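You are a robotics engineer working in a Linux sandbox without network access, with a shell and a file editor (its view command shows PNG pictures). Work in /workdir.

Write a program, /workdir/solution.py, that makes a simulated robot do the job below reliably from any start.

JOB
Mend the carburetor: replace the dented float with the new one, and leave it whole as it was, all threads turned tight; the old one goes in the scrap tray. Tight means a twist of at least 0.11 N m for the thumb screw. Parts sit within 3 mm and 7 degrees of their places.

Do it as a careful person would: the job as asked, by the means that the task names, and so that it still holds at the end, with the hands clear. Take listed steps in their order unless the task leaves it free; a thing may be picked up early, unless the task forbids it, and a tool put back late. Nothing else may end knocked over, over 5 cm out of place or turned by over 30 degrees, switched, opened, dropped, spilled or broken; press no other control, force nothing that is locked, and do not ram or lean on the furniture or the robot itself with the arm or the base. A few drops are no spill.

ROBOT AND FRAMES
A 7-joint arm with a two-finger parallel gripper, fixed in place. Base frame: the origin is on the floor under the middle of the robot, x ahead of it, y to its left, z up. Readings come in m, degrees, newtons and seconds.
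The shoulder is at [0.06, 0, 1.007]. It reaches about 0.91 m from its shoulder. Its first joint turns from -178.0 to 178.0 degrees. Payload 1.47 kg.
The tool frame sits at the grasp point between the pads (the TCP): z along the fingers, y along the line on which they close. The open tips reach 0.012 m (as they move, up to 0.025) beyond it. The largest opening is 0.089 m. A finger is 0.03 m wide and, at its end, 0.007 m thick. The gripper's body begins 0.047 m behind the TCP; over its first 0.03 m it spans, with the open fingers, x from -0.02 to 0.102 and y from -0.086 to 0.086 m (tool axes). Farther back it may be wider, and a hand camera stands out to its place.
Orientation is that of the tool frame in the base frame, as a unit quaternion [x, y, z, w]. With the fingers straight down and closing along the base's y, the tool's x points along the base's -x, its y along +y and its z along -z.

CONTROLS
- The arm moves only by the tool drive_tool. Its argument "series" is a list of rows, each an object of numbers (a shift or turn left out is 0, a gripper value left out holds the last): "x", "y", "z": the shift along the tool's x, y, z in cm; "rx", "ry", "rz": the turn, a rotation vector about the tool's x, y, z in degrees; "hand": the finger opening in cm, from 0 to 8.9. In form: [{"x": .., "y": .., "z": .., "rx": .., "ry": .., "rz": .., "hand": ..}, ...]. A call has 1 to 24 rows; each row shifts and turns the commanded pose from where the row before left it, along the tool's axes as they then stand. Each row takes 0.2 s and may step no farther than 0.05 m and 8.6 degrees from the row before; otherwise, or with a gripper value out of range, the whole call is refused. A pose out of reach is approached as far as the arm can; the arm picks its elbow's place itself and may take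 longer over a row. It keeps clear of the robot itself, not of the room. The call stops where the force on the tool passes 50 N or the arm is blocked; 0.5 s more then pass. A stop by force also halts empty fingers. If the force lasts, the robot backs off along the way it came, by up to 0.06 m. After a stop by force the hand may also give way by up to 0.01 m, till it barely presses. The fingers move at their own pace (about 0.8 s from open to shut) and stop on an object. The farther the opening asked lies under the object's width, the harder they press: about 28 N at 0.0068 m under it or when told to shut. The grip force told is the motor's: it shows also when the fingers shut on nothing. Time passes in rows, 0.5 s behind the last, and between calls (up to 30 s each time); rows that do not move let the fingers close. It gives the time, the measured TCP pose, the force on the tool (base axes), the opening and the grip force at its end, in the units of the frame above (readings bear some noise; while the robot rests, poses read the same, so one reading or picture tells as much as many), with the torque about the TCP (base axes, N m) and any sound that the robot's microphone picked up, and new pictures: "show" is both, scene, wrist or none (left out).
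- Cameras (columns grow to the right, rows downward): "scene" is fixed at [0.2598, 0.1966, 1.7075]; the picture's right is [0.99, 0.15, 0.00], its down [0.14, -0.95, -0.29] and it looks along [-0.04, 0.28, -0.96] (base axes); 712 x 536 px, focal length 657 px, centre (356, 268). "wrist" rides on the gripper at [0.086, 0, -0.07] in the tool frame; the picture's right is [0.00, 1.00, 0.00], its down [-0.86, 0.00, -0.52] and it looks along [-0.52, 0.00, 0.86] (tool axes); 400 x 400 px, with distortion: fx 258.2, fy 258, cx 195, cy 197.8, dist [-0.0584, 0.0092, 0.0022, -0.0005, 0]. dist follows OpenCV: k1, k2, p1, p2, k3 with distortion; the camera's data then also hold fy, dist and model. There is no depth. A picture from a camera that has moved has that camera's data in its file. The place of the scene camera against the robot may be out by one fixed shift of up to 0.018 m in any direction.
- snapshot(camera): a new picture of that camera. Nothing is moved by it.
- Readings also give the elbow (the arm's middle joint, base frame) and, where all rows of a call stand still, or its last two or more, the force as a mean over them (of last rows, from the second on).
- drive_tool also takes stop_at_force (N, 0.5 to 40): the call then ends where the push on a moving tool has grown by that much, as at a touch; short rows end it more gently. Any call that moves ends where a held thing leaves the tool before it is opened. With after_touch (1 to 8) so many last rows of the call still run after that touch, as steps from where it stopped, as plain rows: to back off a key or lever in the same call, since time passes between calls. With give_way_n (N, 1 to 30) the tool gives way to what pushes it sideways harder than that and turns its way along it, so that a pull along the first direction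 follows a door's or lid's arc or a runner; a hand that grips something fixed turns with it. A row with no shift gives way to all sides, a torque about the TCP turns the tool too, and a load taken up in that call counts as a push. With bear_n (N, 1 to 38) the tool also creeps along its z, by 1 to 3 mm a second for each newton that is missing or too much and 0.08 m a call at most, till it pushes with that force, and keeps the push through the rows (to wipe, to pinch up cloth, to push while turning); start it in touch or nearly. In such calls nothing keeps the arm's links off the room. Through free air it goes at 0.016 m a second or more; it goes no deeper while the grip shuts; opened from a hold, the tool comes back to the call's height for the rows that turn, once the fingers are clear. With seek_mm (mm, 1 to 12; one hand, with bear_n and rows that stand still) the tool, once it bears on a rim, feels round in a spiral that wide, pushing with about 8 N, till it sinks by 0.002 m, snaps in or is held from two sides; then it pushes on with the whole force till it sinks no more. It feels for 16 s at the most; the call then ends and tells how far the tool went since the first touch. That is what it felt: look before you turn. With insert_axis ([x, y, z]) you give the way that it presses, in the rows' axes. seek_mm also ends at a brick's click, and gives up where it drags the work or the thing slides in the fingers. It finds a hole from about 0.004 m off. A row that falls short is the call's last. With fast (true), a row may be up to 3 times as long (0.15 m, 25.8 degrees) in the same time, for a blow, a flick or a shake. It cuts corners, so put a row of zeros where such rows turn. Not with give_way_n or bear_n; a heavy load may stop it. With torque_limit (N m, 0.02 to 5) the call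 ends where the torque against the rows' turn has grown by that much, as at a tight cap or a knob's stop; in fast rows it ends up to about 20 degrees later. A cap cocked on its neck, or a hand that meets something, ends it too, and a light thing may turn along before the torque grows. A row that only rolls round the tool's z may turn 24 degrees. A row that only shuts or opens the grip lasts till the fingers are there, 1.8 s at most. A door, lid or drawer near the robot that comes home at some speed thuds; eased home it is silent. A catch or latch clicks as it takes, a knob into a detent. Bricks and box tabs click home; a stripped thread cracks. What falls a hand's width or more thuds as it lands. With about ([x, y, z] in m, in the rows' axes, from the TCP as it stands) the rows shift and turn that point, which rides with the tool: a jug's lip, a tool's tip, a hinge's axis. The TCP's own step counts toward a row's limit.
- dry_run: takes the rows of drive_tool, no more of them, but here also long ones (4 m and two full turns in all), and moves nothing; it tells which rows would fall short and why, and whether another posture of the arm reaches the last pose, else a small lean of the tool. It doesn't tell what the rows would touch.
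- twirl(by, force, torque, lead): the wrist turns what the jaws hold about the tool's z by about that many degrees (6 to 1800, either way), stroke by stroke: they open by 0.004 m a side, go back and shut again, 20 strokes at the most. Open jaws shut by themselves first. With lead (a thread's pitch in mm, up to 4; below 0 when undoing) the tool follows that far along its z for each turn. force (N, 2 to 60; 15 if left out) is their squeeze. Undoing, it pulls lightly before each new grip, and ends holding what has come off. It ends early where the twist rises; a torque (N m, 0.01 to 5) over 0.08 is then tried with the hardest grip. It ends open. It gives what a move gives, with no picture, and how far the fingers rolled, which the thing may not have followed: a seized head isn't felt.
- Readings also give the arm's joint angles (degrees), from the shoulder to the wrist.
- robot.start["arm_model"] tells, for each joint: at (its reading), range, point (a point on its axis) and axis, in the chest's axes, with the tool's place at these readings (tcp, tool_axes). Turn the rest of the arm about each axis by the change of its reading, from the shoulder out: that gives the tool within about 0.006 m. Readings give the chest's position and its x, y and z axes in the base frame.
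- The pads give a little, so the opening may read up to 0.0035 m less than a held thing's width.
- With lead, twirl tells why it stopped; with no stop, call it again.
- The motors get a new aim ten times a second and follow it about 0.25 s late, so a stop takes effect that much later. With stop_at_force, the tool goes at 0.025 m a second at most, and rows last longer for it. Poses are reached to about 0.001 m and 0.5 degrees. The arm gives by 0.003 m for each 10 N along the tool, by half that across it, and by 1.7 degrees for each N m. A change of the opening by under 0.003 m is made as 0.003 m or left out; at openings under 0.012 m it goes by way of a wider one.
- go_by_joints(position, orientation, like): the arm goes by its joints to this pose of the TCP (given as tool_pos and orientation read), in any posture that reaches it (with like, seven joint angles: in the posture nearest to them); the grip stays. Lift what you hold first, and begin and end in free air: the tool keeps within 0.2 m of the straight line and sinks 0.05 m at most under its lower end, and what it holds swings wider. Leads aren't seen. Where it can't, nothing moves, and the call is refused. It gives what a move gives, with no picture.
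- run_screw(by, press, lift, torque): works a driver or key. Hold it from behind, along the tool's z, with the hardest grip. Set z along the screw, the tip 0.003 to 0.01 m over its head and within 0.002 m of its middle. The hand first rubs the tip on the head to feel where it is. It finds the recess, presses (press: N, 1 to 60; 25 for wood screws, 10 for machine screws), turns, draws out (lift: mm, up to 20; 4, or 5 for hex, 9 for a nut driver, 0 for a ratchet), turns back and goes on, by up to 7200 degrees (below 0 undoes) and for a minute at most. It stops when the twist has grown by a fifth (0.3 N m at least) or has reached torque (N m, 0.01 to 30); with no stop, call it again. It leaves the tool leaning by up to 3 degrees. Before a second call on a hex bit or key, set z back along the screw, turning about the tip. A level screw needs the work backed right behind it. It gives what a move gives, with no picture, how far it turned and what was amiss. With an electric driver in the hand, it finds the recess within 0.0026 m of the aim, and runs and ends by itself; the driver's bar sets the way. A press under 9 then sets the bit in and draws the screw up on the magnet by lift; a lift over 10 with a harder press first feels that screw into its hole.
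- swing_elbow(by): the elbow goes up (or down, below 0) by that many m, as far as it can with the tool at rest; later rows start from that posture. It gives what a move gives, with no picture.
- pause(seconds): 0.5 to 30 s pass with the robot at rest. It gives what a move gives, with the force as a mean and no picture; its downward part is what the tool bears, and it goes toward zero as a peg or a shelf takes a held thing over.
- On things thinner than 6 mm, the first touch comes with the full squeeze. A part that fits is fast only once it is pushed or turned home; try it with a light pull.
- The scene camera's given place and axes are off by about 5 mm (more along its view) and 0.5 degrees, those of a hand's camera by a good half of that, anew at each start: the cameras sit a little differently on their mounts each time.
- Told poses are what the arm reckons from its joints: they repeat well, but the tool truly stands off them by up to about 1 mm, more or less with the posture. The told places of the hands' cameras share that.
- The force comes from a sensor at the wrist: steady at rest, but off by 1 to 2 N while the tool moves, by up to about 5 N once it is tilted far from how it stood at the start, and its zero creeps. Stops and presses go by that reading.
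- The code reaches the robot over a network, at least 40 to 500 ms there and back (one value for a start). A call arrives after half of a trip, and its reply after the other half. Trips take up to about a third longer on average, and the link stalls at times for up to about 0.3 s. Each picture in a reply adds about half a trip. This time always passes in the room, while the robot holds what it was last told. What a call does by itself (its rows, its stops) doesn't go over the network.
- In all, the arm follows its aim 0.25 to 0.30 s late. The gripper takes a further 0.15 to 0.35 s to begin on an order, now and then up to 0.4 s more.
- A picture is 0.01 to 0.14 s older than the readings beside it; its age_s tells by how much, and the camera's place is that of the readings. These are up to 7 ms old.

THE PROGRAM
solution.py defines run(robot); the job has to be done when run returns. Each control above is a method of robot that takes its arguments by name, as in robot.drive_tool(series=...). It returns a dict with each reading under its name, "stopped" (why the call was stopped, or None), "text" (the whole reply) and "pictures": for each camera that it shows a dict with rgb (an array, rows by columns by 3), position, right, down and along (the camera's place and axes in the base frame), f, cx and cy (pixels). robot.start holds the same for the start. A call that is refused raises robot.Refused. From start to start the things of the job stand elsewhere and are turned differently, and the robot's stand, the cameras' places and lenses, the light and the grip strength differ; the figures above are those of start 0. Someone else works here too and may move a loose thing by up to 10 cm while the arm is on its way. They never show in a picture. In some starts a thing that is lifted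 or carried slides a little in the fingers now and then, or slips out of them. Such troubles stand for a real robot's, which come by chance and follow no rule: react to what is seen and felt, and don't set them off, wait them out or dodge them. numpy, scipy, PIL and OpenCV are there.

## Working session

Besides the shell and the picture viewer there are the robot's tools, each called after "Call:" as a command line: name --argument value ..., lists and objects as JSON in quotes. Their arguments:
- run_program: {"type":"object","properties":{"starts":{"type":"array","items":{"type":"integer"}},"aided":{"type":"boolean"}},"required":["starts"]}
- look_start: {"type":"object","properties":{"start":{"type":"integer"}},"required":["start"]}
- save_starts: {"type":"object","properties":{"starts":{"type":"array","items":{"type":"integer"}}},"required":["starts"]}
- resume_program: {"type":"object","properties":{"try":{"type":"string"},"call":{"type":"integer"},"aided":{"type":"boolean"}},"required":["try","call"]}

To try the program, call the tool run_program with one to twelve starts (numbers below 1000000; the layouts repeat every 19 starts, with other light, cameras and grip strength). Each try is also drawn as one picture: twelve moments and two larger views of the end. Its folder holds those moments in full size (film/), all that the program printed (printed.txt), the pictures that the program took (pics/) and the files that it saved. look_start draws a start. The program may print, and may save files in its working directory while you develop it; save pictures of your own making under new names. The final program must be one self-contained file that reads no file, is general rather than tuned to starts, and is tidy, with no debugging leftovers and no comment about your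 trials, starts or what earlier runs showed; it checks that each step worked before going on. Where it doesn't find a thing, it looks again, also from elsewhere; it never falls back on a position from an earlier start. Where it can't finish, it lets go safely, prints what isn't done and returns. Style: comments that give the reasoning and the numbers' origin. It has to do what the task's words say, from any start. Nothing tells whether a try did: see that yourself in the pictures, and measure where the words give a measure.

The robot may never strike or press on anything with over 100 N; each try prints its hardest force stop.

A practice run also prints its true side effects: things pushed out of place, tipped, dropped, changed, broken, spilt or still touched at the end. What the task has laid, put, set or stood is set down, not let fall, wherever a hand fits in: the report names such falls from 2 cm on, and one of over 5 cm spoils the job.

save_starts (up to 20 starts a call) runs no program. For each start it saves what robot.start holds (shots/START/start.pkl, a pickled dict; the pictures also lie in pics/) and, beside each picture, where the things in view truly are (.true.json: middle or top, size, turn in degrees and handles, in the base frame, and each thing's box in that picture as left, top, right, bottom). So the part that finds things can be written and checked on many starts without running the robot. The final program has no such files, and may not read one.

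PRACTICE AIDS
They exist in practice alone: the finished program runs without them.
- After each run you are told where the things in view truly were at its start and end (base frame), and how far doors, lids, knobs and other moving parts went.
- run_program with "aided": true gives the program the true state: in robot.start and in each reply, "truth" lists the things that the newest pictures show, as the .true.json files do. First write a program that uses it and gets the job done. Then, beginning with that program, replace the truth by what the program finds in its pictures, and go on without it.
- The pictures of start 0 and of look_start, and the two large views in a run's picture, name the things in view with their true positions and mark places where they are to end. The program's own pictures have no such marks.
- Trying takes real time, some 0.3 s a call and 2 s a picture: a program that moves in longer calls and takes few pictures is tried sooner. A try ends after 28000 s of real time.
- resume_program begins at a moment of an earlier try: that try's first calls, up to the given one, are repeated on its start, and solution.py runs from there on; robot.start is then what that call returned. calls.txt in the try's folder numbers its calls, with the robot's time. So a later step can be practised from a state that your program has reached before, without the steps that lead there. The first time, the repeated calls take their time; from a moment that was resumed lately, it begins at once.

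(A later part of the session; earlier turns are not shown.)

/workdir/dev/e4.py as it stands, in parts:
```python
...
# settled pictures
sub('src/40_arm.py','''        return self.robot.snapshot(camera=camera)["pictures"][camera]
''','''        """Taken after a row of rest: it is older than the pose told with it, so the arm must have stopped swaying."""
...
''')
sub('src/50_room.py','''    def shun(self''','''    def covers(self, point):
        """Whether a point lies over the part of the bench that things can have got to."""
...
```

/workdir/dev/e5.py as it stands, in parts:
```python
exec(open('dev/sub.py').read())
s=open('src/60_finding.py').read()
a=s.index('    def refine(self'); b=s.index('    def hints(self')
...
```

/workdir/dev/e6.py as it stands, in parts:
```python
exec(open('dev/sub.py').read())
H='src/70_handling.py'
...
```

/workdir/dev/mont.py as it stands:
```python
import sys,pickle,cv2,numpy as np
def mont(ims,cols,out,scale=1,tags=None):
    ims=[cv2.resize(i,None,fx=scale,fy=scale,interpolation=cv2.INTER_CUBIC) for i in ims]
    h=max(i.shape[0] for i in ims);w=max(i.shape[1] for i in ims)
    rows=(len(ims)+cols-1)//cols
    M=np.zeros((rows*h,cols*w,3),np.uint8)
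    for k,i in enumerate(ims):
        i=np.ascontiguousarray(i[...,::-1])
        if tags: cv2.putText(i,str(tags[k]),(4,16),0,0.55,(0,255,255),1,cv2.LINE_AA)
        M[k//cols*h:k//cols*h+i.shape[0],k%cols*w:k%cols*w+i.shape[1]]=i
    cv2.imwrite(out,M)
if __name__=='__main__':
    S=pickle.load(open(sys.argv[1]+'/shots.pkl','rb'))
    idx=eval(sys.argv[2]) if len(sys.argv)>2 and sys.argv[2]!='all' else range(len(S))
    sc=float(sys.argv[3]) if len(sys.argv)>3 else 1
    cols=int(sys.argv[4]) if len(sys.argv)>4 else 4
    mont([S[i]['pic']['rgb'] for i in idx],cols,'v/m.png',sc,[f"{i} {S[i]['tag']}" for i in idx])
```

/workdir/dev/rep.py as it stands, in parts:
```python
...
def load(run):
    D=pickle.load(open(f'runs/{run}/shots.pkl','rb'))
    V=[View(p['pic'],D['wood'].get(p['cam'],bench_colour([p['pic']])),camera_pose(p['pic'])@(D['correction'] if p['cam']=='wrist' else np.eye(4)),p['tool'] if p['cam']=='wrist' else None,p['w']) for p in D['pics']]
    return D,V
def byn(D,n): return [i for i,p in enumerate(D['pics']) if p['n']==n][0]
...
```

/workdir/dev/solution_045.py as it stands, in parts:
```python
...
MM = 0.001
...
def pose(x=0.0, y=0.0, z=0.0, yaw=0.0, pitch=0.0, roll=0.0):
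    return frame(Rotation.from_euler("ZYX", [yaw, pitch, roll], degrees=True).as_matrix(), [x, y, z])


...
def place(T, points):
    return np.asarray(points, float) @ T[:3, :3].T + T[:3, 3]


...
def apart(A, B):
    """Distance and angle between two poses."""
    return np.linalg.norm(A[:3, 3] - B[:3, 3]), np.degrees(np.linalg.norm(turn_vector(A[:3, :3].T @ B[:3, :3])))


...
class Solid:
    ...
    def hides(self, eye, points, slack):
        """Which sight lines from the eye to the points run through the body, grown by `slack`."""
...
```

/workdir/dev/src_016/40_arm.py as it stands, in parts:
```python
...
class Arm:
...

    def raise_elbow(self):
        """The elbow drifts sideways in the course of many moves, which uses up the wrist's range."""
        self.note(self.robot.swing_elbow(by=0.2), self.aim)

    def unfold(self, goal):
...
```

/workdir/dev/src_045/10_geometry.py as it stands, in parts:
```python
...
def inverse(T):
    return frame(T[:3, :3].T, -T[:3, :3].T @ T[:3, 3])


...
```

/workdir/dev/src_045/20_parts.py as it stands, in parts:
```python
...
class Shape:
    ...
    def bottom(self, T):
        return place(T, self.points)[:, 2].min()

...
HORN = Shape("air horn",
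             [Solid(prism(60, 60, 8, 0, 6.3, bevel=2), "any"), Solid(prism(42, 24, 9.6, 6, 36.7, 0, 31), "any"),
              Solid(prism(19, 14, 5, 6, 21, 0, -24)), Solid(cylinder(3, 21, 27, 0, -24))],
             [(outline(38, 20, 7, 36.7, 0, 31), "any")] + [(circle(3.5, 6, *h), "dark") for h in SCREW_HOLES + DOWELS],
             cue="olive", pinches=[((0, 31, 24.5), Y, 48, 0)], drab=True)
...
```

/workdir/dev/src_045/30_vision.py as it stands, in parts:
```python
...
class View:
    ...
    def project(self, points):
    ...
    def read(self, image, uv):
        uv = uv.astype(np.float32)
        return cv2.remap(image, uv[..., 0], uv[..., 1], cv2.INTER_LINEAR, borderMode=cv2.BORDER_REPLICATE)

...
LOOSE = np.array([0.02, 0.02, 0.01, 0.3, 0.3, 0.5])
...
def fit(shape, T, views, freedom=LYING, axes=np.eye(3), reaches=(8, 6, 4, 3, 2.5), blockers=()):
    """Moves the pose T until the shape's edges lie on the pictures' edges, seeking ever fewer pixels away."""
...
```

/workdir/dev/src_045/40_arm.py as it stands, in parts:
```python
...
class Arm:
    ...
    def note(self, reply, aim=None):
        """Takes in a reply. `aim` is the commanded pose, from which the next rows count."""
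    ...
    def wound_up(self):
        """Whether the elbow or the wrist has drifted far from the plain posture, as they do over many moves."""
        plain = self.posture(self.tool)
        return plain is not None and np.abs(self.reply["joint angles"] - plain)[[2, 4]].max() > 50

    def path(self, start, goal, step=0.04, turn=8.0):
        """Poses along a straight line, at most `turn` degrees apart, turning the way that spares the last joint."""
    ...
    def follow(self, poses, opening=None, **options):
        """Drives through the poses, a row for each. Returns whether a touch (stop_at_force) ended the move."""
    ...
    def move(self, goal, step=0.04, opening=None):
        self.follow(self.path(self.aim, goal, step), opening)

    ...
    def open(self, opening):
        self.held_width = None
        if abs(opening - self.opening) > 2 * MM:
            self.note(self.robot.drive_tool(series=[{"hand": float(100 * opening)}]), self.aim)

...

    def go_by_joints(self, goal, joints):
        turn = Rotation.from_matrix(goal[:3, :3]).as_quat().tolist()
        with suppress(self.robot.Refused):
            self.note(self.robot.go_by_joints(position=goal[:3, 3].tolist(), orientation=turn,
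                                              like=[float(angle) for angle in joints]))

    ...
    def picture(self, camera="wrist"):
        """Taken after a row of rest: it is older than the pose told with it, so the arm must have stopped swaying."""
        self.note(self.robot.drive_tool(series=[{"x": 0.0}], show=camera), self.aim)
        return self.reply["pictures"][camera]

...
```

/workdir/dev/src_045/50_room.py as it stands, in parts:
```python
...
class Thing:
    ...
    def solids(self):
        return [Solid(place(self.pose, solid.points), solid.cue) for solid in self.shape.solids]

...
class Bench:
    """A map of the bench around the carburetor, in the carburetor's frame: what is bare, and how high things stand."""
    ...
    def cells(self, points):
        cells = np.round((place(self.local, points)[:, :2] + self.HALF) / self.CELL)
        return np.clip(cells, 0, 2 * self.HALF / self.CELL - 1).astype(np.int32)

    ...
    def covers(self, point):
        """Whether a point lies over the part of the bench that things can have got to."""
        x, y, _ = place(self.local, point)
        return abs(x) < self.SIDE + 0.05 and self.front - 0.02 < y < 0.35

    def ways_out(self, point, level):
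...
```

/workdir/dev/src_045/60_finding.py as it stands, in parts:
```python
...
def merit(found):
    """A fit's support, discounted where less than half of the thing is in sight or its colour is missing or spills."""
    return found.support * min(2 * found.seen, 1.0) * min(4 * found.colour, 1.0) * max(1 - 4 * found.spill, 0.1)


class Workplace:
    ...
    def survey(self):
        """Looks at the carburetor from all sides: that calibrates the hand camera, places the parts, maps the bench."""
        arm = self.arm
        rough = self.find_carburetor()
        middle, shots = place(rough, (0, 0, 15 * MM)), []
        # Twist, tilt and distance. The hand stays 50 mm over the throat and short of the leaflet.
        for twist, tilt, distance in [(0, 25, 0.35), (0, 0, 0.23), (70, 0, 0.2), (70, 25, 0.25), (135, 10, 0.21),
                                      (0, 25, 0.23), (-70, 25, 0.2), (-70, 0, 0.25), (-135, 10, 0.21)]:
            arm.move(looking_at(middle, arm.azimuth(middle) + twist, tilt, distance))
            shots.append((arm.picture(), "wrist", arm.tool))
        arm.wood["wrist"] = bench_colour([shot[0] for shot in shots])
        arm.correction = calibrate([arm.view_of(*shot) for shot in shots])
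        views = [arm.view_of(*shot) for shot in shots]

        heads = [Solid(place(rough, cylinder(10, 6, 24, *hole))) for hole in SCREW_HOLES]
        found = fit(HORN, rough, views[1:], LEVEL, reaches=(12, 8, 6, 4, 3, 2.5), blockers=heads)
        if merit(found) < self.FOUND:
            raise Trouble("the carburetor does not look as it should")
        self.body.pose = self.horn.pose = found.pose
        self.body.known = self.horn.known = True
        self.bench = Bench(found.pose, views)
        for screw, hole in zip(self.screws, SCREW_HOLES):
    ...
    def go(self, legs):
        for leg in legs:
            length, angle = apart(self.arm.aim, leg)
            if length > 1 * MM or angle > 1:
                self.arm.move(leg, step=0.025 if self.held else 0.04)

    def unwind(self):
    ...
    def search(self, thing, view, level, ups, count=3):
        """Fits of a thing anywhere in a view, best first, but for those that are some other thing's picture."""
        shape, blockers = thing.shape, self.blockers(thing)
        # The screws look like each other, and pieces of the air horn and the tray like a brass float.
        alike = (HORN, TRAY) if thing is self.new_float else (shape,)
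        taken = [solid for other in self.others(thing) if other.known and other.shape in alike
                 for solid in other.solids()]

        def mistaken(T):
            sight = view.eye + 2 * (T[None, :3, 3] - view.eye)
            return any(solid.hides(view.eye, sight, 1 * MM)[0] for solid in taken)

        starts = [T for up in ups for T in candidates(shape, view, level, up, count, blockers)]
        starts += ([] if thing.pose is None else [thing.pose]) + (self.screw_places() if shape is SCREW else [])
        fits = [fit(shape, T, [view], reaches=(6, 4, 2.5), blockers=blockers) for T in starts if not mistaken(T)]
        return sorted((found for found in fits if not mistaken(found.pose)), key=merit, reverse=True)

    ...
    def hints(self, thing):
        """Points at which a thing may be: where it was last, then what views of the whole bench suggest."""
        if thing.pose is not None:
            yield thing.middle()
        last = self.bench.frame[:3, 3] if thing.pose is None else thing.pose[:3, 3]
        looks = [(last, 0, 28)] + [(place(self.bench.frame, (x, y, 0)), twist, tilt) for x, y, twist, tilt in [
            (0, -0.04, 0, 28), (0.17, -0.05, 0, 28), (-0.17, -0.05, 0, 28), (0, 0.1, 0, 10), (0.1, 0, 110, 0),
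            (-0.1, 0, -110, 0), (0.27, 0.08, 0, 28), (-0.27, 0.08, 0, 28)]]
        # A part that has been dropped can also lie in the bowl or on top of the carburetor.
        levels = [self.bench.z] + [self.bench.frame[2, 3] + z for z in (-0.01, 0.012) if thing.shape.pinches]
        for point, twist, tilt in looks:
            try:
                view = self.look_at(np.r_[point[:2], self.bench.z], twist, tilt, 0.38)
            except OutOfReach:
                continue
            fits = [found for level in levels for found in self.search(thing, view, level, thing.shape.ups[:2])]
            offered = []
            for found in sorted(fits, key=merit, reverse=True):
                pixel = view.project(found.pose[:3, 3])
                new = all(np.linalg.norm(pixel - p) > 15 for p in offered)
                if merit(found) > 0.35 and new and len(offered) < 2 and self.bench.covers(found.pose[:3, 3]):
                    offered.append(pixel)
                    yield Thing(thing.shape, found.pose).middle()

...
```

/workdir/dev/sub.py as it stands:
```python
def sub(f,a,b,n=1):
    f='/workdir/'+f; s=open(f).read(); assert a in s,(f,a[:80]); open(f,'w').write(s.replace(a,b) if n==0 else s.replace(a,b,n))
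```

View /workdir/v/m.png

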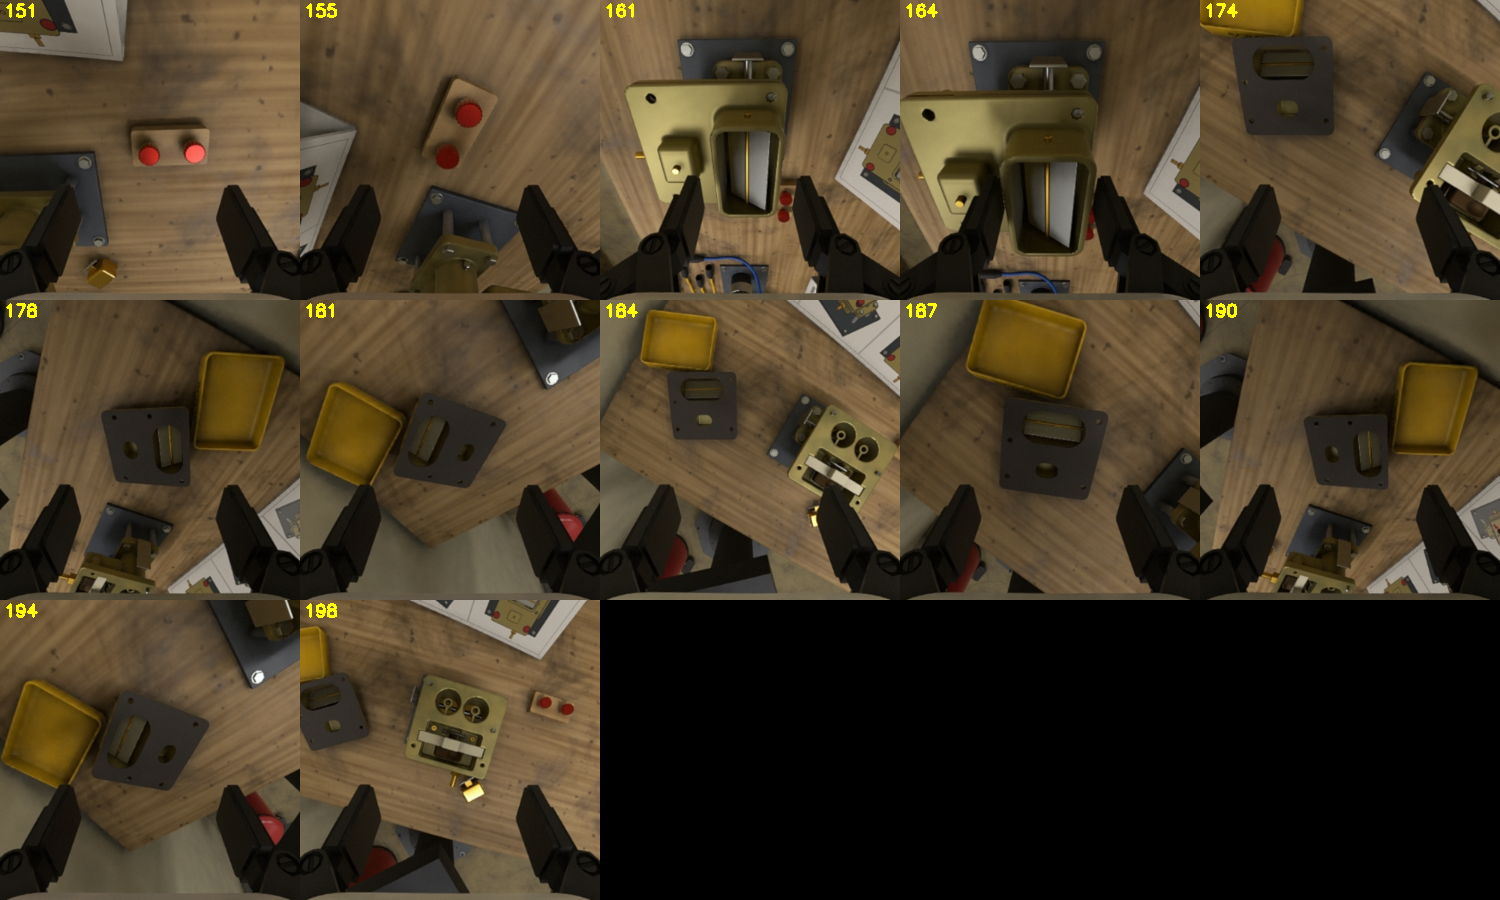

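```bash
cd /workdir; cat > solution.py <<'E'
def run(robot):
    s=robot.start
    def p(s): print({k:v for k,v in s.items() if k in('tool_pos','orientation','joint angles','stopped','elbow','clock')})
    p(s)
    r=robot.swing_elbow(by=0.3); p(r); print(r['text'][:400])
    r=robot.swing_elbow(by=0.3); p(r)
    r=robot.drive_tool(series=[{'z':-2.0}]*2); p(r)
E
cat > dev/t51.py <<'E'
import sys,glob,re,pickle,numpy as np
from scipy.spatial.transform import Rotation as R
out=[]
for d in sorted(glob.glob('runs/03[3-9]*')+glob.glob('runs/04*')):
    try: L=open(d+'/log.txt').read().split('\n')
    except: continue
    c=[l for l in L if ' cal [' in l]
    if not c: continue
    m=re.search(r'\] C \[(\S+) (\S+) (\S+) \| (\S+)',c[0]); x,y,z,yaw=map(float,m.groups())
    ex=np.array([np.cos(np.radians(yaw)),np.sin(np.radians(yaw))])
    best=(9,None); 
    for l in L:
        m=re.search(r' J ((?:-?\d+ ){7})',l)
        if m:
            j=list(map(float,m.group(1).split()))
            e=R.from_euler('ZYZ',j[:3],degrees=True).apply([0.0528,0,0.293])+[0.06,0,1.007]
            g=(e[:2]-np.array([x,y])/1000)@ex+0.405
            if g<best[0]: best=(g,j,l[:12],e)
    sh=(np.array([0.06,0])-np.array([x,y])/1000)@ex+0.405
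    out.append((best[0],d[5:],round(sh,3),best[1],best[2]))
for o in sorted(out)[:14]: print('%.3f'%o[0],*o[1:])
print(len(out),sorted(set(round(o[2],2) for o in out)))
print(R.from_euler('ZYZ',[81.2,59.6,-121.8],degrees=True).apply([0.0528,0,0.293])+[0.06,0,1.007])
E
python3 dev/t51.py
```

```text
0.148 043_start110 0.284 [93.0, 33.0, -126.0, 122.0, 31.0, 79.0, -78.0]  115  544.6 
0.158 038_start91 0.285 [-70.0, -28.0, 64.0, 137.0, 1.0, 51.0, 78.0]   17   27.1 
0.164 043_start115 0.334 [-58.0, -46.0, 36.0, 153.0, 42.0, 44.0, -31.0]   94  365.5 
0.184 044_start115 0.334 [69.0, 31.0, -54.0, 120.0, 22.0, 38.0, 55.0]  560 1399.2 
0.199 043_start118 0.338 [-64.0, -31.0, 64.0, 138.0, 4.0, 51.0, 76.0]   17   30.8 
0.200 038_start96 0.334 [-62.0, -30.0, 63.0, 139.0, 3.0, 51.0, 76.0]   17   27.0 
0.207 039_start99 0.335 [-62.0, -29.0, 62.0, 137.0, 1.0, 52.0, 77.0]   17   27.8 
0.246 038_start90 0.43 [111.0, 41.0, -48.0, 92.0, 22.0, 55.0, 54.0]  245  725.3 
0.246 044_start123 0.438 [-87.0, -47.0, 47.0, 108.0, 34.0, 105.0, 140.0]    1    1.2 
0.250 043_start117 0.426 [112.0, 38.0, -48.0, 107.0, 23.0, 44.0, 55.0]  271  718.2 
0.254 038_start85 0.437 [73.0, 37.0, -50.0, 110.0, 24.0, 43.0, 54.0]  250  694.5 
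0.255 039_start98 0.428 [111.0, 37.0, -46.0, 107.0, 22.0, 43.0, 56.0]  273  738.8 
0.260 039_start104 0.435 [70.0, 36.0, -48.0, 110.0, 22.0, 42.0, 55.0]  621 1621.7 
0.268 039_start108 0.428 [116.0, 27.0, -23.0, 141.0, -102.0, 46.0, 167.0]  559 1415.6 
48 [np.float64(0.28), np.float64(0.33), np.float64(0.34), np.float64(0.43), np.float64(0.44), np.float64(0.48), np.float64(0.49), np.float64(0.53), np.float64(0.63), np.float64(0.64), np.float64(0.68)]
[0.14085417 0.22896271 1.17926584]
```

Call:
resume_program --try "045_start129" --call 1077

```text
start 129: the program ran to its end; ended at 2215 s after 3 calls; force stops 0; side effects: none; picture: runs/047_start129/film.png
truly, at the start (base frame, m): new float middle [0.318, -0.27, 0.73], turned 92.0 degrees; air horn middle [0.466, -0.12, 0.854], turned -90.0 degrees; thumb screw middle [0.426, -0.07, 0.843], turned -90.0 degrees; thumb screw middle [0.426, -0.17, 0.843], turned -90.0 degrees; scrap top [0.517, 0.057, 0.724], turned -82.0 degrees; screw block middle [0.56, -0.29, 0.729], turned -90.0 degrees; leaflet middle [0.756, -0.132, 0.853], turned -83.0 degrees
truly, at the end (base frame, m): new float middle [0.439, -0.121, 0.816], turned -90.0 degrees; bowl baffle middle [0.442, -0.121, 0.84], turned -90.0 degrees; air horn middle [0.515, -0.263, 0.78], turned 26.0 degrees; thumb screw middle [0.56, -0.314, 0.74], turned 60.0 degrees; dented float middle [0.524, 0.059, 0.734], turned -81.0 degrees; scrap top [0.517, 0.057, 0.724], turned -82.0 degrees; screw block middle [0.562, -0.292, 0.729], turned -92.0 degrees; leaflet middle [0.756, -0.132, 0.853], turned -83.0 degrees; scrap tray middle [0.517, 0.057, 0.734], turned -82.0 degrees; coil lead middle [0.492, -0.524, 0.816]
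{'stopped': 'stopped in row 11: the arm was blocked (upper arm on something outside); the commanded pose is now the measured one', 'clock': 2210.7, 'tool_pos': [0.4404, -0.1794, 1.0346], 'orientation': [-0.405, 0.894, -0.191, -0.004], 'joint angles': [81.2, 59.6, -121.8, 131.0, 44.0, 68.8, 72.9], 'elbow': [0.1411, 0.229, 1.1788]}
{'stopped': None, 'clock': 2212.7, 'tool_pos': [0.4401, -0.1791, 1.0346], 'orientation': [-0.406, 0.894, -0.191, -0.004], 'joint angles': [141.5, 24.2, -161.9, 134.0, -10.3, 54.0, 115.1], 'elbow': [0.012, 0.0591, 1.2949]}
clock: 2212.7
tool_pos: [0.4401, -0.1791, 1.0346]
orientation: [-0.406, 0.894, -0.191, -0.004]
contact_force: [0.0, -0.2, 0.0]
ft_torque: [0.08, 0.02, 0.0]
grip_width: 0.0876
grip_force: 0.1
joint angles: [141.5, 24.2, -161.9, 134.0, -10.3, 54.0, 115.1]
elbow: [0.012, 0.0591, 1.2949]
out of reach, approached as far as the arm can: row 1
the upper arm leant on something, up to 12 N
chest position: 
{'stopped': None, 'clock': 2213.6, 'tool_pos': [0.4401, -0.179, 1.0346], 'orientation': [-0.407, 0.894, -0.191, -0.004], 'joint angles': [141.4, 24.3, -161.8, 134.1, -10.2, 53.9, 115.0], 'elbow': [0.012, 0.0599, 1.2949]}
{'stopped': None, 'clock': 2214.7, 'tool_pos': [0.4343, -0.165, 1.0719], 'orientation': [-0.407, 0.893, -0.191, -0.003], 'joint angles': [135.8, 28.3, -156.5, 130.2, -5.2, 60.3, 111.2], 'elbow': [0.0051, 0.082, 1.288]}
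```

```bash
cd /workdir; cp dev/solution_045.py solution.py; cat > /tmp/e.py <<'E'
exec(open('dev/sub.py').read())
sub('src/60_finding.py','''        for leg in legs:
            length, angle = apart(self.arm.aim, leg)
            if length > 1 * MM or angle > 1:
                self.arm.move(leg, step=0.025 if self.held else 0.04)
''','''        arm = self.arm
        for leg in legs:
            length, angle = apart(arm.aim, leg)
            poses = arm.path(arm.aim, leg, 0.025 if self.held else 0.04) if length > 1 * MM or angle > 1 else []
            while poses:
                # Wound up, the arm lets its elbow swing out, some 20 mm a row. It is 60 mm thick and could hit the wall.
                if place(self.bench.local, arm.reply["elbow"])[0] < Bench.WALL + 0.18:
                    arm.raise_elbow()
                count = 4 if arm.wound_up() else 24
                arm.follow(poses[:count])
                del poses[:count]
''')
sub('src/40_arm.py','''    def go_by_joints(self, goal, joints):''','''    def raise_elbow(self):
        self.note(self.robot.swing_elbow(by=0.3), self.aim)

    def go_by_joints(self, goal, joints):''')
sub('src/60_finding.py','''        def mistaken(T):
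            sight = view.eye + 2 * (T[None, :3, 3] - view.eye)
            return any(solid.hides(view.eye, sight, 1 * MM)[0] for solid in taken)
''','''        def mistaken(T):
            sight = view.eye + 2 * (T[None, :3, 3] - view.eye)
            return not self.bench.covers(T[:3, 3]) or any(solid.hides(view.eye, sight, 1 * MM)[0] for solid in taken)
''')
sub('src/60_finding.py','''if merit(found) > 0.35 and new and len(offered) < 2 and self.bench.covers(found.pose[:3, 3]):''','''if merit(found) > 0.35 and new and len(offered) < 2:''')
sub('src/60_finding.py','''"""Fits of a thing anywhere in a view, best first, but for those that are some other thing's picture."""''','''"""Fits of a thing anywhere on the bench, best first, but for those that are some other thing's picture."""''')
sub('src/50_room.py','''        """Whether a point lies over the part of the bench that things can have got to."""
        x, y, _ = place(self.local, point)
        return abs(x) < self.SIDE + 0.05 and self.front - 0.02 < y < 0.35
''','''        """Whether a point lies where things can have got to. The parts drawn on the leaflet seem to lie behind it."""
        x, y, _ = place(self.local, point)
        column, row = self.cells(point[None])[0]
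        return (abs(x) < self.SIDE + 0.05 and self.front - 0.02 < y < 0.35
                and (y < 0.1 or self.fixed[row, column] < self.z + 0.1))
''')
E
python3 /tmp/e.py; cat dev/build.sh; cat dev/t30.py; ls dev/*.py | tr '\n' ' '; grep -l "shots.pkl" dev/*.py | tr '\n' ' '
```

```text
#!/bin/bash
# usage: build.sh [final] | build.sh [python lines appended]
cd /workdir
python3 - "$@" <<'P'
import sys,glob
s='\n\n'.join(open(f).read().strip('\n')+'\n' for f in sorted(glob.glob('src/[0-9]*.py')))
s=s.replace('"""\n\n\nimport','"""\n\nimport')
if sys.argv[1:]!=['final']: s+=open('dev/debug.py').read()+'\n'.join(sys.argv[1:])+'\n'
open('solution.py','w').write(s); compile(s,'solution.py','exec'); print(len(s.split('\n')),'lines')
P
import sys,time,warnings; warnings.simplefilter('ignore'); args=sys.argv[1:]; sys.argv=['x']
exec(open('dev/rep.py').read())
ims=[];lab=[]
for run,ns in eval(args[0]):
    D,V=load(run)
    for n in ns:
        i=min(range(len(V)),key=lambda k:abs(D['pics'][k]['n']-n)); ims.append(draw(V[i],[(SH[a],T) for a,T in D['pics'][i]['fits']],whole=True,size=400)); lab.append(f"{run[-2:]} {D['pics'][i]['n']}")
mont(ims,4,'v/m.png',1,lab)
dev/ba.py dev/base.py dev/caltest.py dev/col.py dev/d1.py dev/d2.py dev/d3.py dev/debug.py dev/dims.py dev/e1.py dev/e2.py dev/e3.py dev/e4.py dev/e5.py dev/e6.py dev/exp_drop.py dev/exp_hand.py dev/exp_resume.py dev/exp_side.py dev/geo.py dev/ik.py dev/mont.py dev/off.py dev/pm.py dev/pm2.py dev/rep.py dev/solution_045.py dev/sub.py dev/t1.py dev/t10.py dev/t11.py dev/t12.py dev/t13.py dev/t14.py dev/t15.py dev/t16.py dev/t17.py dev/t18.py dev/t19.py dev/t2.py dev/t20.py dev/t21.py dev/t22.py dev/t23.py dev/t24.py dev/t25.py dev/t26.py dev/t27.py dev/t28.py dev/t29.py dev/t3.py dev/t30.py dev/t31.py dev/t32.py dev/t33.py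 dev/t34.py dev/t35.py dev/t4.py dev/t40.py dev/t41.py dev/t42.py dev/t43.py dev/t44.py dev/t45.py dev/t5.py dev/t50.py dev/t51.py dev/t6.py dev/t7.py dev/t8.py dev/t9.py dev/x1.py dev/base.py dev/debug.py dev/geo.py dev/ik.py dev/mont.py dev/off.py dev/rep.py dev/t11.py dev/t40.py dev/t44.py 
```

```bash
cd /workdir; cat dev/rep.py; sed -n 1,40p dev/t44.py; grep -n "STEP" runs/044_start1{25,26,27}/log.txt | cut -c1-80 | head -14; cat dev/exp_drop.py
```

```text
exec(open('dev/off.py').read())
SH={s.name:s for s in (BODY,HORN,SCREW,BAFFLE,NEW_FLOAT,OLD_FLOAT,BLOCK,TRAY)}
def load(run):
    D=pickle.load(open(f'runs/{run}/shots.pkl','rb'))
    V=[View(p['pic'],D['wood'].get(p['cam'],bench_colour([p['pic']])),camera_pose(p['pic'])@(D['correction'] if p['cam']=='wrist' else np.eye(4)),p['tool'] if p['cam']=='wrist' else None,p['w']) for p in D['pics']]
    return D,V
def byn(D,n): return [i for i,p in enumerate(D['pics']) if p['n']==n][0]
def show(run,ns,whole=False,cols=4,size=400):
    D,V=load(run); idx=[byn(D,n) for n in ns]
    mont([draw(V[i],[(SH[a],T) for a,T in D['pics'][i]['fits']],whole=whole,size=size) for i in idx],cols,'v/m.png',1,[f"{n} {D['pics'][i]['tag']}" for n,i in zip(ns,idx)])
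def state(run,k,opening=.05):
    st=pickle.load(open(f'runs/{run}/state{k}.pkl','rb')); a=Arm.__new__(Arm); a.shoulder=np.array([.06,0,1.007]); a.opening=opening; a.held_width=None; a.aim=a.tool=hand_down([.4,0,1.1],1.234); a.reply={'joint angles':[0]*7}; a.wound_up=lambda:False; a.reaches=lambda p:True
    w=Repair(a); b=w.bench=Bench.__new__(Bench); b.front=-.214; b.__dict__.update(st['bench']); b.bulk=[Solid(place(b.frame,c)) for c in b.BULK]; b.heights=b.fixed
    for t,x in zip(w.things+[w.body],st['things']): t.__dict__.update(x)
    return w
if __name__=='__main__' and len(sys.argv)>2:
    show(sys.argv[1],eval(sys.argv[2]),len(sys.argv)>3 and sys.argv[3]=='w',size=int(sys.argv[4]) if len(sys.argv)>4 else 400)
def remap(w):
    """restamps the carburetor of an old state with the present FITTINGS"""
    b=w.bench; C=b.frame; a=np.arange(1000)*MM-.5; m=(np.abs(a)[None,:]<.095)&(np.abs(a)[:,None]<.1); b.fixed=b.fixed.copy(); b.fixed[m]=b.z
    for c in b.FITTINGS+[BODY.solids[0].points]: b.stamp(b.fixed,place(C,c),2)
    for d in BODY.solids[1:]: b.stamp(b.fixed,place(C,d.points),1)
    cv2.fillPoly(b.fixed,[b.cells(place(C,box(-38.4,38.4,-50.4,-1,0,0)[[0,2,6,4]]))],float(C[2,3]-30.5*MM)); return w
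def dropstate(run,trial):
    w=remap(state(run,2)); T=pickle.load(open(f'runs/{run}/drop{trial}.pkl','rb'))
    for t,x in zip(w.things+[w.body],T): t.__dict__.update(x)
    return w
def simulate(w,t,goal,n=8):
    seq=[]
    for _ in range(n):
        try: m=w.plan(t,goal)
        except Trouble: m=None
        if m is None: return seq+['FAIL']
        a,b=m.start.pose@m.grip.tool,m.end.pose@m.grip.tool
        seq.append(type(m.goal).__name__[:3]+('*' if m.thing is not t else '')+'%d/%d s%d/%d'%(180-lean(a),180-lean(b),w.strain(a),w.strain(b)))
        if m.goal is goal: return seq
        P=m.end.pose; m.thing.pose=P if isinstance(m.goal,Seat) else m.thing.shape.stood(m.thing.shape.settled(P)[1],w.bench.z)
    return seq+['FAIL']
# the leaflet in the map against its true place
import glob
import sys,time,warnings; warnings.simplefilter('ignore'); args=sys.argv[1:]; sys.argv=['x']
exec(open('dev/rep.py').read())
ims=[];lab=[]
for run in sorted(glob.glob('runs/044_start*')):
    run=run[5:]; D=pickle.load(open(f'runs/{run}/shots.pkl','rb')); w=state(run,1); b=w.bench
    L=next(e for p in D['pics'] for e in ((p['truth']['things'] if isinstance(p['truth'],dict) else p['truth']) or []) if e['name']=='leaflet')
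    T=pose(*L['centre'][:2],b.z,yaw=L['yaw']); sx,sy,_=np.array(L['size'])/2
    P=b.cells(place(T,[(-sx,-sy,0),(sx,-sy,0),(sx,sy,0),(-sx,sy,0)]))
    im=cv2.cvtColor(np.clip(255-(b.fixed-b.z)*500-60*(b.fixed>b.z+.001),0,255).astype(np.uint8),cv2.COLOR_GRAY2BGR)
    cv2.polylines(im,[P],True,(0,0,255),2)
    gaps=[]
    for s in np.linspace(0.02,.98,7):
        q=P[0]+s*(P[1]-P[0]); col=b.fixed[600:,int(q[0])]>b.z+.001; gaps.append(int(q[1]-600-col.argmax()) if col.any() else None)
    print(run,L['size'],P[:2]-500,gaps) if 0 else print(run[-3:],L['size'],(P[:2]-500).ravel(),gaps)
    ims.append(cv2.resize(im[550:1000,100:900][::-1,:,::-1],(400,225))); lab.append(run[-3:])
mont(ims,4,'v/m.png',1,lab)
runs/044_start125/log.txt:1:   0    0.0 #### STEP 0 find the carburetor
runs/044_start125/log.txt:29:  22   35.4 #### STEP 1 take out the first screw
runs/044_start125/log.txt:91:  79  290.4 #### STEP 2 take out the second screw
runs/044_start125/log.txt:236: 218  648.1 #### STEP 3 lift off the air horn
runs/044_start125/log.txt:276: 261  695.8 #### STEP 4 lift out the baffle
runs/044_start125/log.txt:325: 312  753.3 #### STEP 5 put the dented float in th
runs/044_start125/log.txt:387: 369  831.7 #### STEP 6 fit the new float
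runs/044_start125/log.txt:443: 422  933.6 #### STEP 7 put the baffle back
runs/044_start125/log.txt:482: 462  980.4 #### STEP 8 put the air horn back
runs/044_start125/log.txt:523: 506 1028.3 #### STEP 9 tighten the first screw
runs/044_start125/log.txt:569: 552 1229.9 #### STEP 10 tighten the second screw
runs/044_start125/log.txt:620: 611 1438.7 #### STEP 11 see that the dented float
runs/044_start126/log.txt:1:   0    0.0 #### STEP 0 find the carburetor
runs/044_start126/log.txt:29:  22   36.1 #### STEP 1 take out the first screw
def _exp(robot):
    import zlib
    rng=np.random.default_rng(zlib.crc32(robot.start['pictures']['scene']['rgb'].tobytes())+FAULT_SEED)
    w=Repair(Arm(robot)); arm=w.arm; L=w.steps()
    for name,f in L[:3]: w.attempt(f)
    live=list(w.screws); C=w.bench.frame
    for trial in range(TRIALS):
        if not live: break
        screw=live[trial%len(live)]; hole=SCREW_HOLES[rng.integers(2)]; thread=Thread(w.body,hole); _S['k']=None
        low,speed=MODES[rng.integers(len(MODES))]; u=rng.uniform(0.1,1); back=rng.integers(2)
        try:
            w.unreachable=[]; m=w.plan(screw,thread); w.pick(m.thing,m.grip,m.start)
            a=m.end.pose@m.grip.tool; b=frame(a[:3,:3],arm.aim[:3,3]); a=shifted(a,.028*UP); w.bench.furnish(w.others())
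            level=a[2,3]+max(0.012-min(w.clearance(T) for T in arm.path(a,at_height(b,a[2,3]),0.012)),0)
            P=at_height(between(a,b,u),level); d=unit((b-a)[:3,3]*(1,1,0))*(-1 if back else 1)
            run_up=[shifted(P,d*speed*.2*k) for k in range(-2,5)]
            if low:
                z=max(w.above(at_height(T,w.bench.z),.012)[2,3] for T in run_up); run_up=[at_height(T,z) for T in run_up]
            else: run_up=[at_height(T,max(w.above(T,.012)[2,3] for T in run_up)) for T in run_up]
            w.travel(run_up[0]); rows=arm.rows(run_up[1:]); rows[0]['hand']=3.2
            at=place(w.bench.local,run_up[3][:3,3])*1000
            arm.robot.drive_tool(series=rows)
            with suppress(Trouble): arm.note(arm.robot.drive_tool(series=[{'hand':0.0}]),run_up[-1])
            arm.held_width=None; n0=_S['n']; w.recover(); arm.robot.pause(seconds=5); where='?'
        except Trouble as e:
            _log('EXP setup failed',e); break
        try:
            w.find_again(screw); where=_d(screw.pose); _pk.dump([{a:v for a,v in t.__dict__.items() if a!='shape'} for t in w.things+[w.body]],open(f'drop{trial}.pkl','wb')); n1=_S['n']
            w.bring(screw,w.free_hole(screw)); res='ok'
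        except Trouble as e:
            res='FAIL '+str(e); live.remove(screw); n1=0
            with suppress(Trouble):
                w.recover()
                if w.held: w.put(Anywhere())
        _log('EXP',trial,'low',low,'v',speed,'back',back,'at',at.round(),'->',where,res,'calls',_S['n']-n0,'n',n0)
    w.withdraw()
_run0=_exp
TRIALS=6; MODES=[(0,.125),(1,.125),(1,.04)]
```

```bash
cd /workdir; cat dev/off.py | head -40; cat > dev/t52.py <<'E'
import sys,time,warnings; warnings.simplefilter('ignore'); sys.argv=['x']
exec(open('dev/rep.py').read())
D,V=load('043_start116'); C=D['C']; vs=[V[byn(D,n)] for n in (152,155,158,164,167,171) if any(p['n']==n for p in D['pics'])]; print(len(vs))
PL=Shape('plate',[HORN.solids[0]],cue='olive')
T0=C@pose(-.231,-.030,-.086,yaw=31)
best=[]
for yaw in (31,211):
  for roll in (165,-165):
    f=fit(PL,C@pose(-.231,-.030,-.082,yaw=yaw,roll=roll),vs,LOOSE); best.append(f)
    L=inverse(C)@f.pose; print(yaw,roll,f.support,L[:3,3].round(4),Rotation.from_matrix(L[:3,:3]).as_euler('ZYX',degrees=True).round(1),L[2,:3].round(3),HORN.bottom(L))
T=max(best[:4],key=lambda f:f.support+(abs(HORN.bottom(inverse(C)@f.pose)+.115)<.003)).pose
s=np.arange(-70,70,.25)*MM; x,y=np.meshgrid(s,-s); G=place(T,np.dstack([x,y,0*x]))
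ims=[np.clip(v.read(v.rgb,v.project(G))*2.2,0,255).astype(np.uint8) for v in vs[:3]]
for im in ims:
    for k in range(0,560,40): im[k,::4]=255; im[::4,k]=255
cv2.imwrite('v/m.png',np.hstack(ims)[...,::-1])
E
OMP_NUM_THREADS=1 python3 dev/t52.py
```

```text
import sys,glob,pickle; sys.path.insert(0,'dev')
exec(''.join(open(f).read() for f in sorted(glob.glob('src/[0-8]*.py'))))
from mont import mont
np.set_printoptions(precision=2,suppress=True,linewidth=200)
def shots(run): return pickle.load(open(f'runs/{run}/shots.pkl','rb'))
def views(S,c,wood=None):
    fix=frame(turn_matrix(c[3:6]),c[:3]); wood=bench_colour([s['pic'] for s in S]) if wood is None else wood
    mount=np.mean([inverse(frame(s['R'],s['p']))@camera_pose(s['pic']) for s in S],0); u,_,vt=np.linalg.svd(mount[:3,:3]); mount[:3,:3]=u@vt
    return [View(s['pic'],wood,camera_pose(s['pic'])@fix,camera_pose(s['pic'])@inverse(mount),s['w']) for s in S]
def desc(T,C=np.eye(4)):
    T=inverse(C)@T; return np.r_[T[:3,3]*1000,Rotation.from_matrix(T[:3,:3]).as_euler('ZYX',degrees=True)]
def draw(v,items,size=480,margin=12,whole=False):
    E=[e for sh,T in items for e in visible_edges(sh,T,v,())[0]]
    uv=np.vstack([v.project(e[0]) for e in E]) if E and not whole else np.array([[12,12],[388,388.]])
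    c=(uv.min(0)+uv.max(0))/2; h=max((uv.max(0)-uv.min(0)).max()/2+margin,20); k=size/(2*h)
    M=np.array([[k,0,size/2-k*c[0]],[0,k,size/2-k*c[1]]])
    im=cv2.warpAffine(v.rgb,M,(size,size),flags=cv2.INTER_CUBIC); im=(255*(im/255.)**.7).astype(np.uint8)
    for P,n,cue in E:
        px=v.project(P); off,good=find_edges(v,cue,px,n,2.5)
        for p,o,g in zip(px,off,good):
            q=M@[*p,1]; cv2.circle(im,(int(q[0]*4),int(q[1]*4)),5,(0,255,255) if g and abs(o)<1.2 else (255,0,255),-1,cv2.LINE_AA,2)
    return im
6
31 165 0.5331010452961672 [-0.23 -0.03 -0.09] [ 31.1  -1.7 178.7] [ 0.03  0.02 -1.  ] -0.1317637140713029
31 -165 0.9262202043132803 [-0.23 -0.04 -0.08] [  30.3   -0.6 -164.9] [ 0.01 -0.26 -0.97] -0.1298265820310721
211 165 0.9262202043132803 [-0.23 -0.04 -0.08] [-149.7    0.6  164.9] [-0.01  0.26 -0.97] -0.11370746254143822
211 -165 0.5331010452961672 [-0.23 -0.03 -0.09] [-148.9    1.7 -178.7] [-0.03 -0.02 -1.  ] -0.1331682314794485
```

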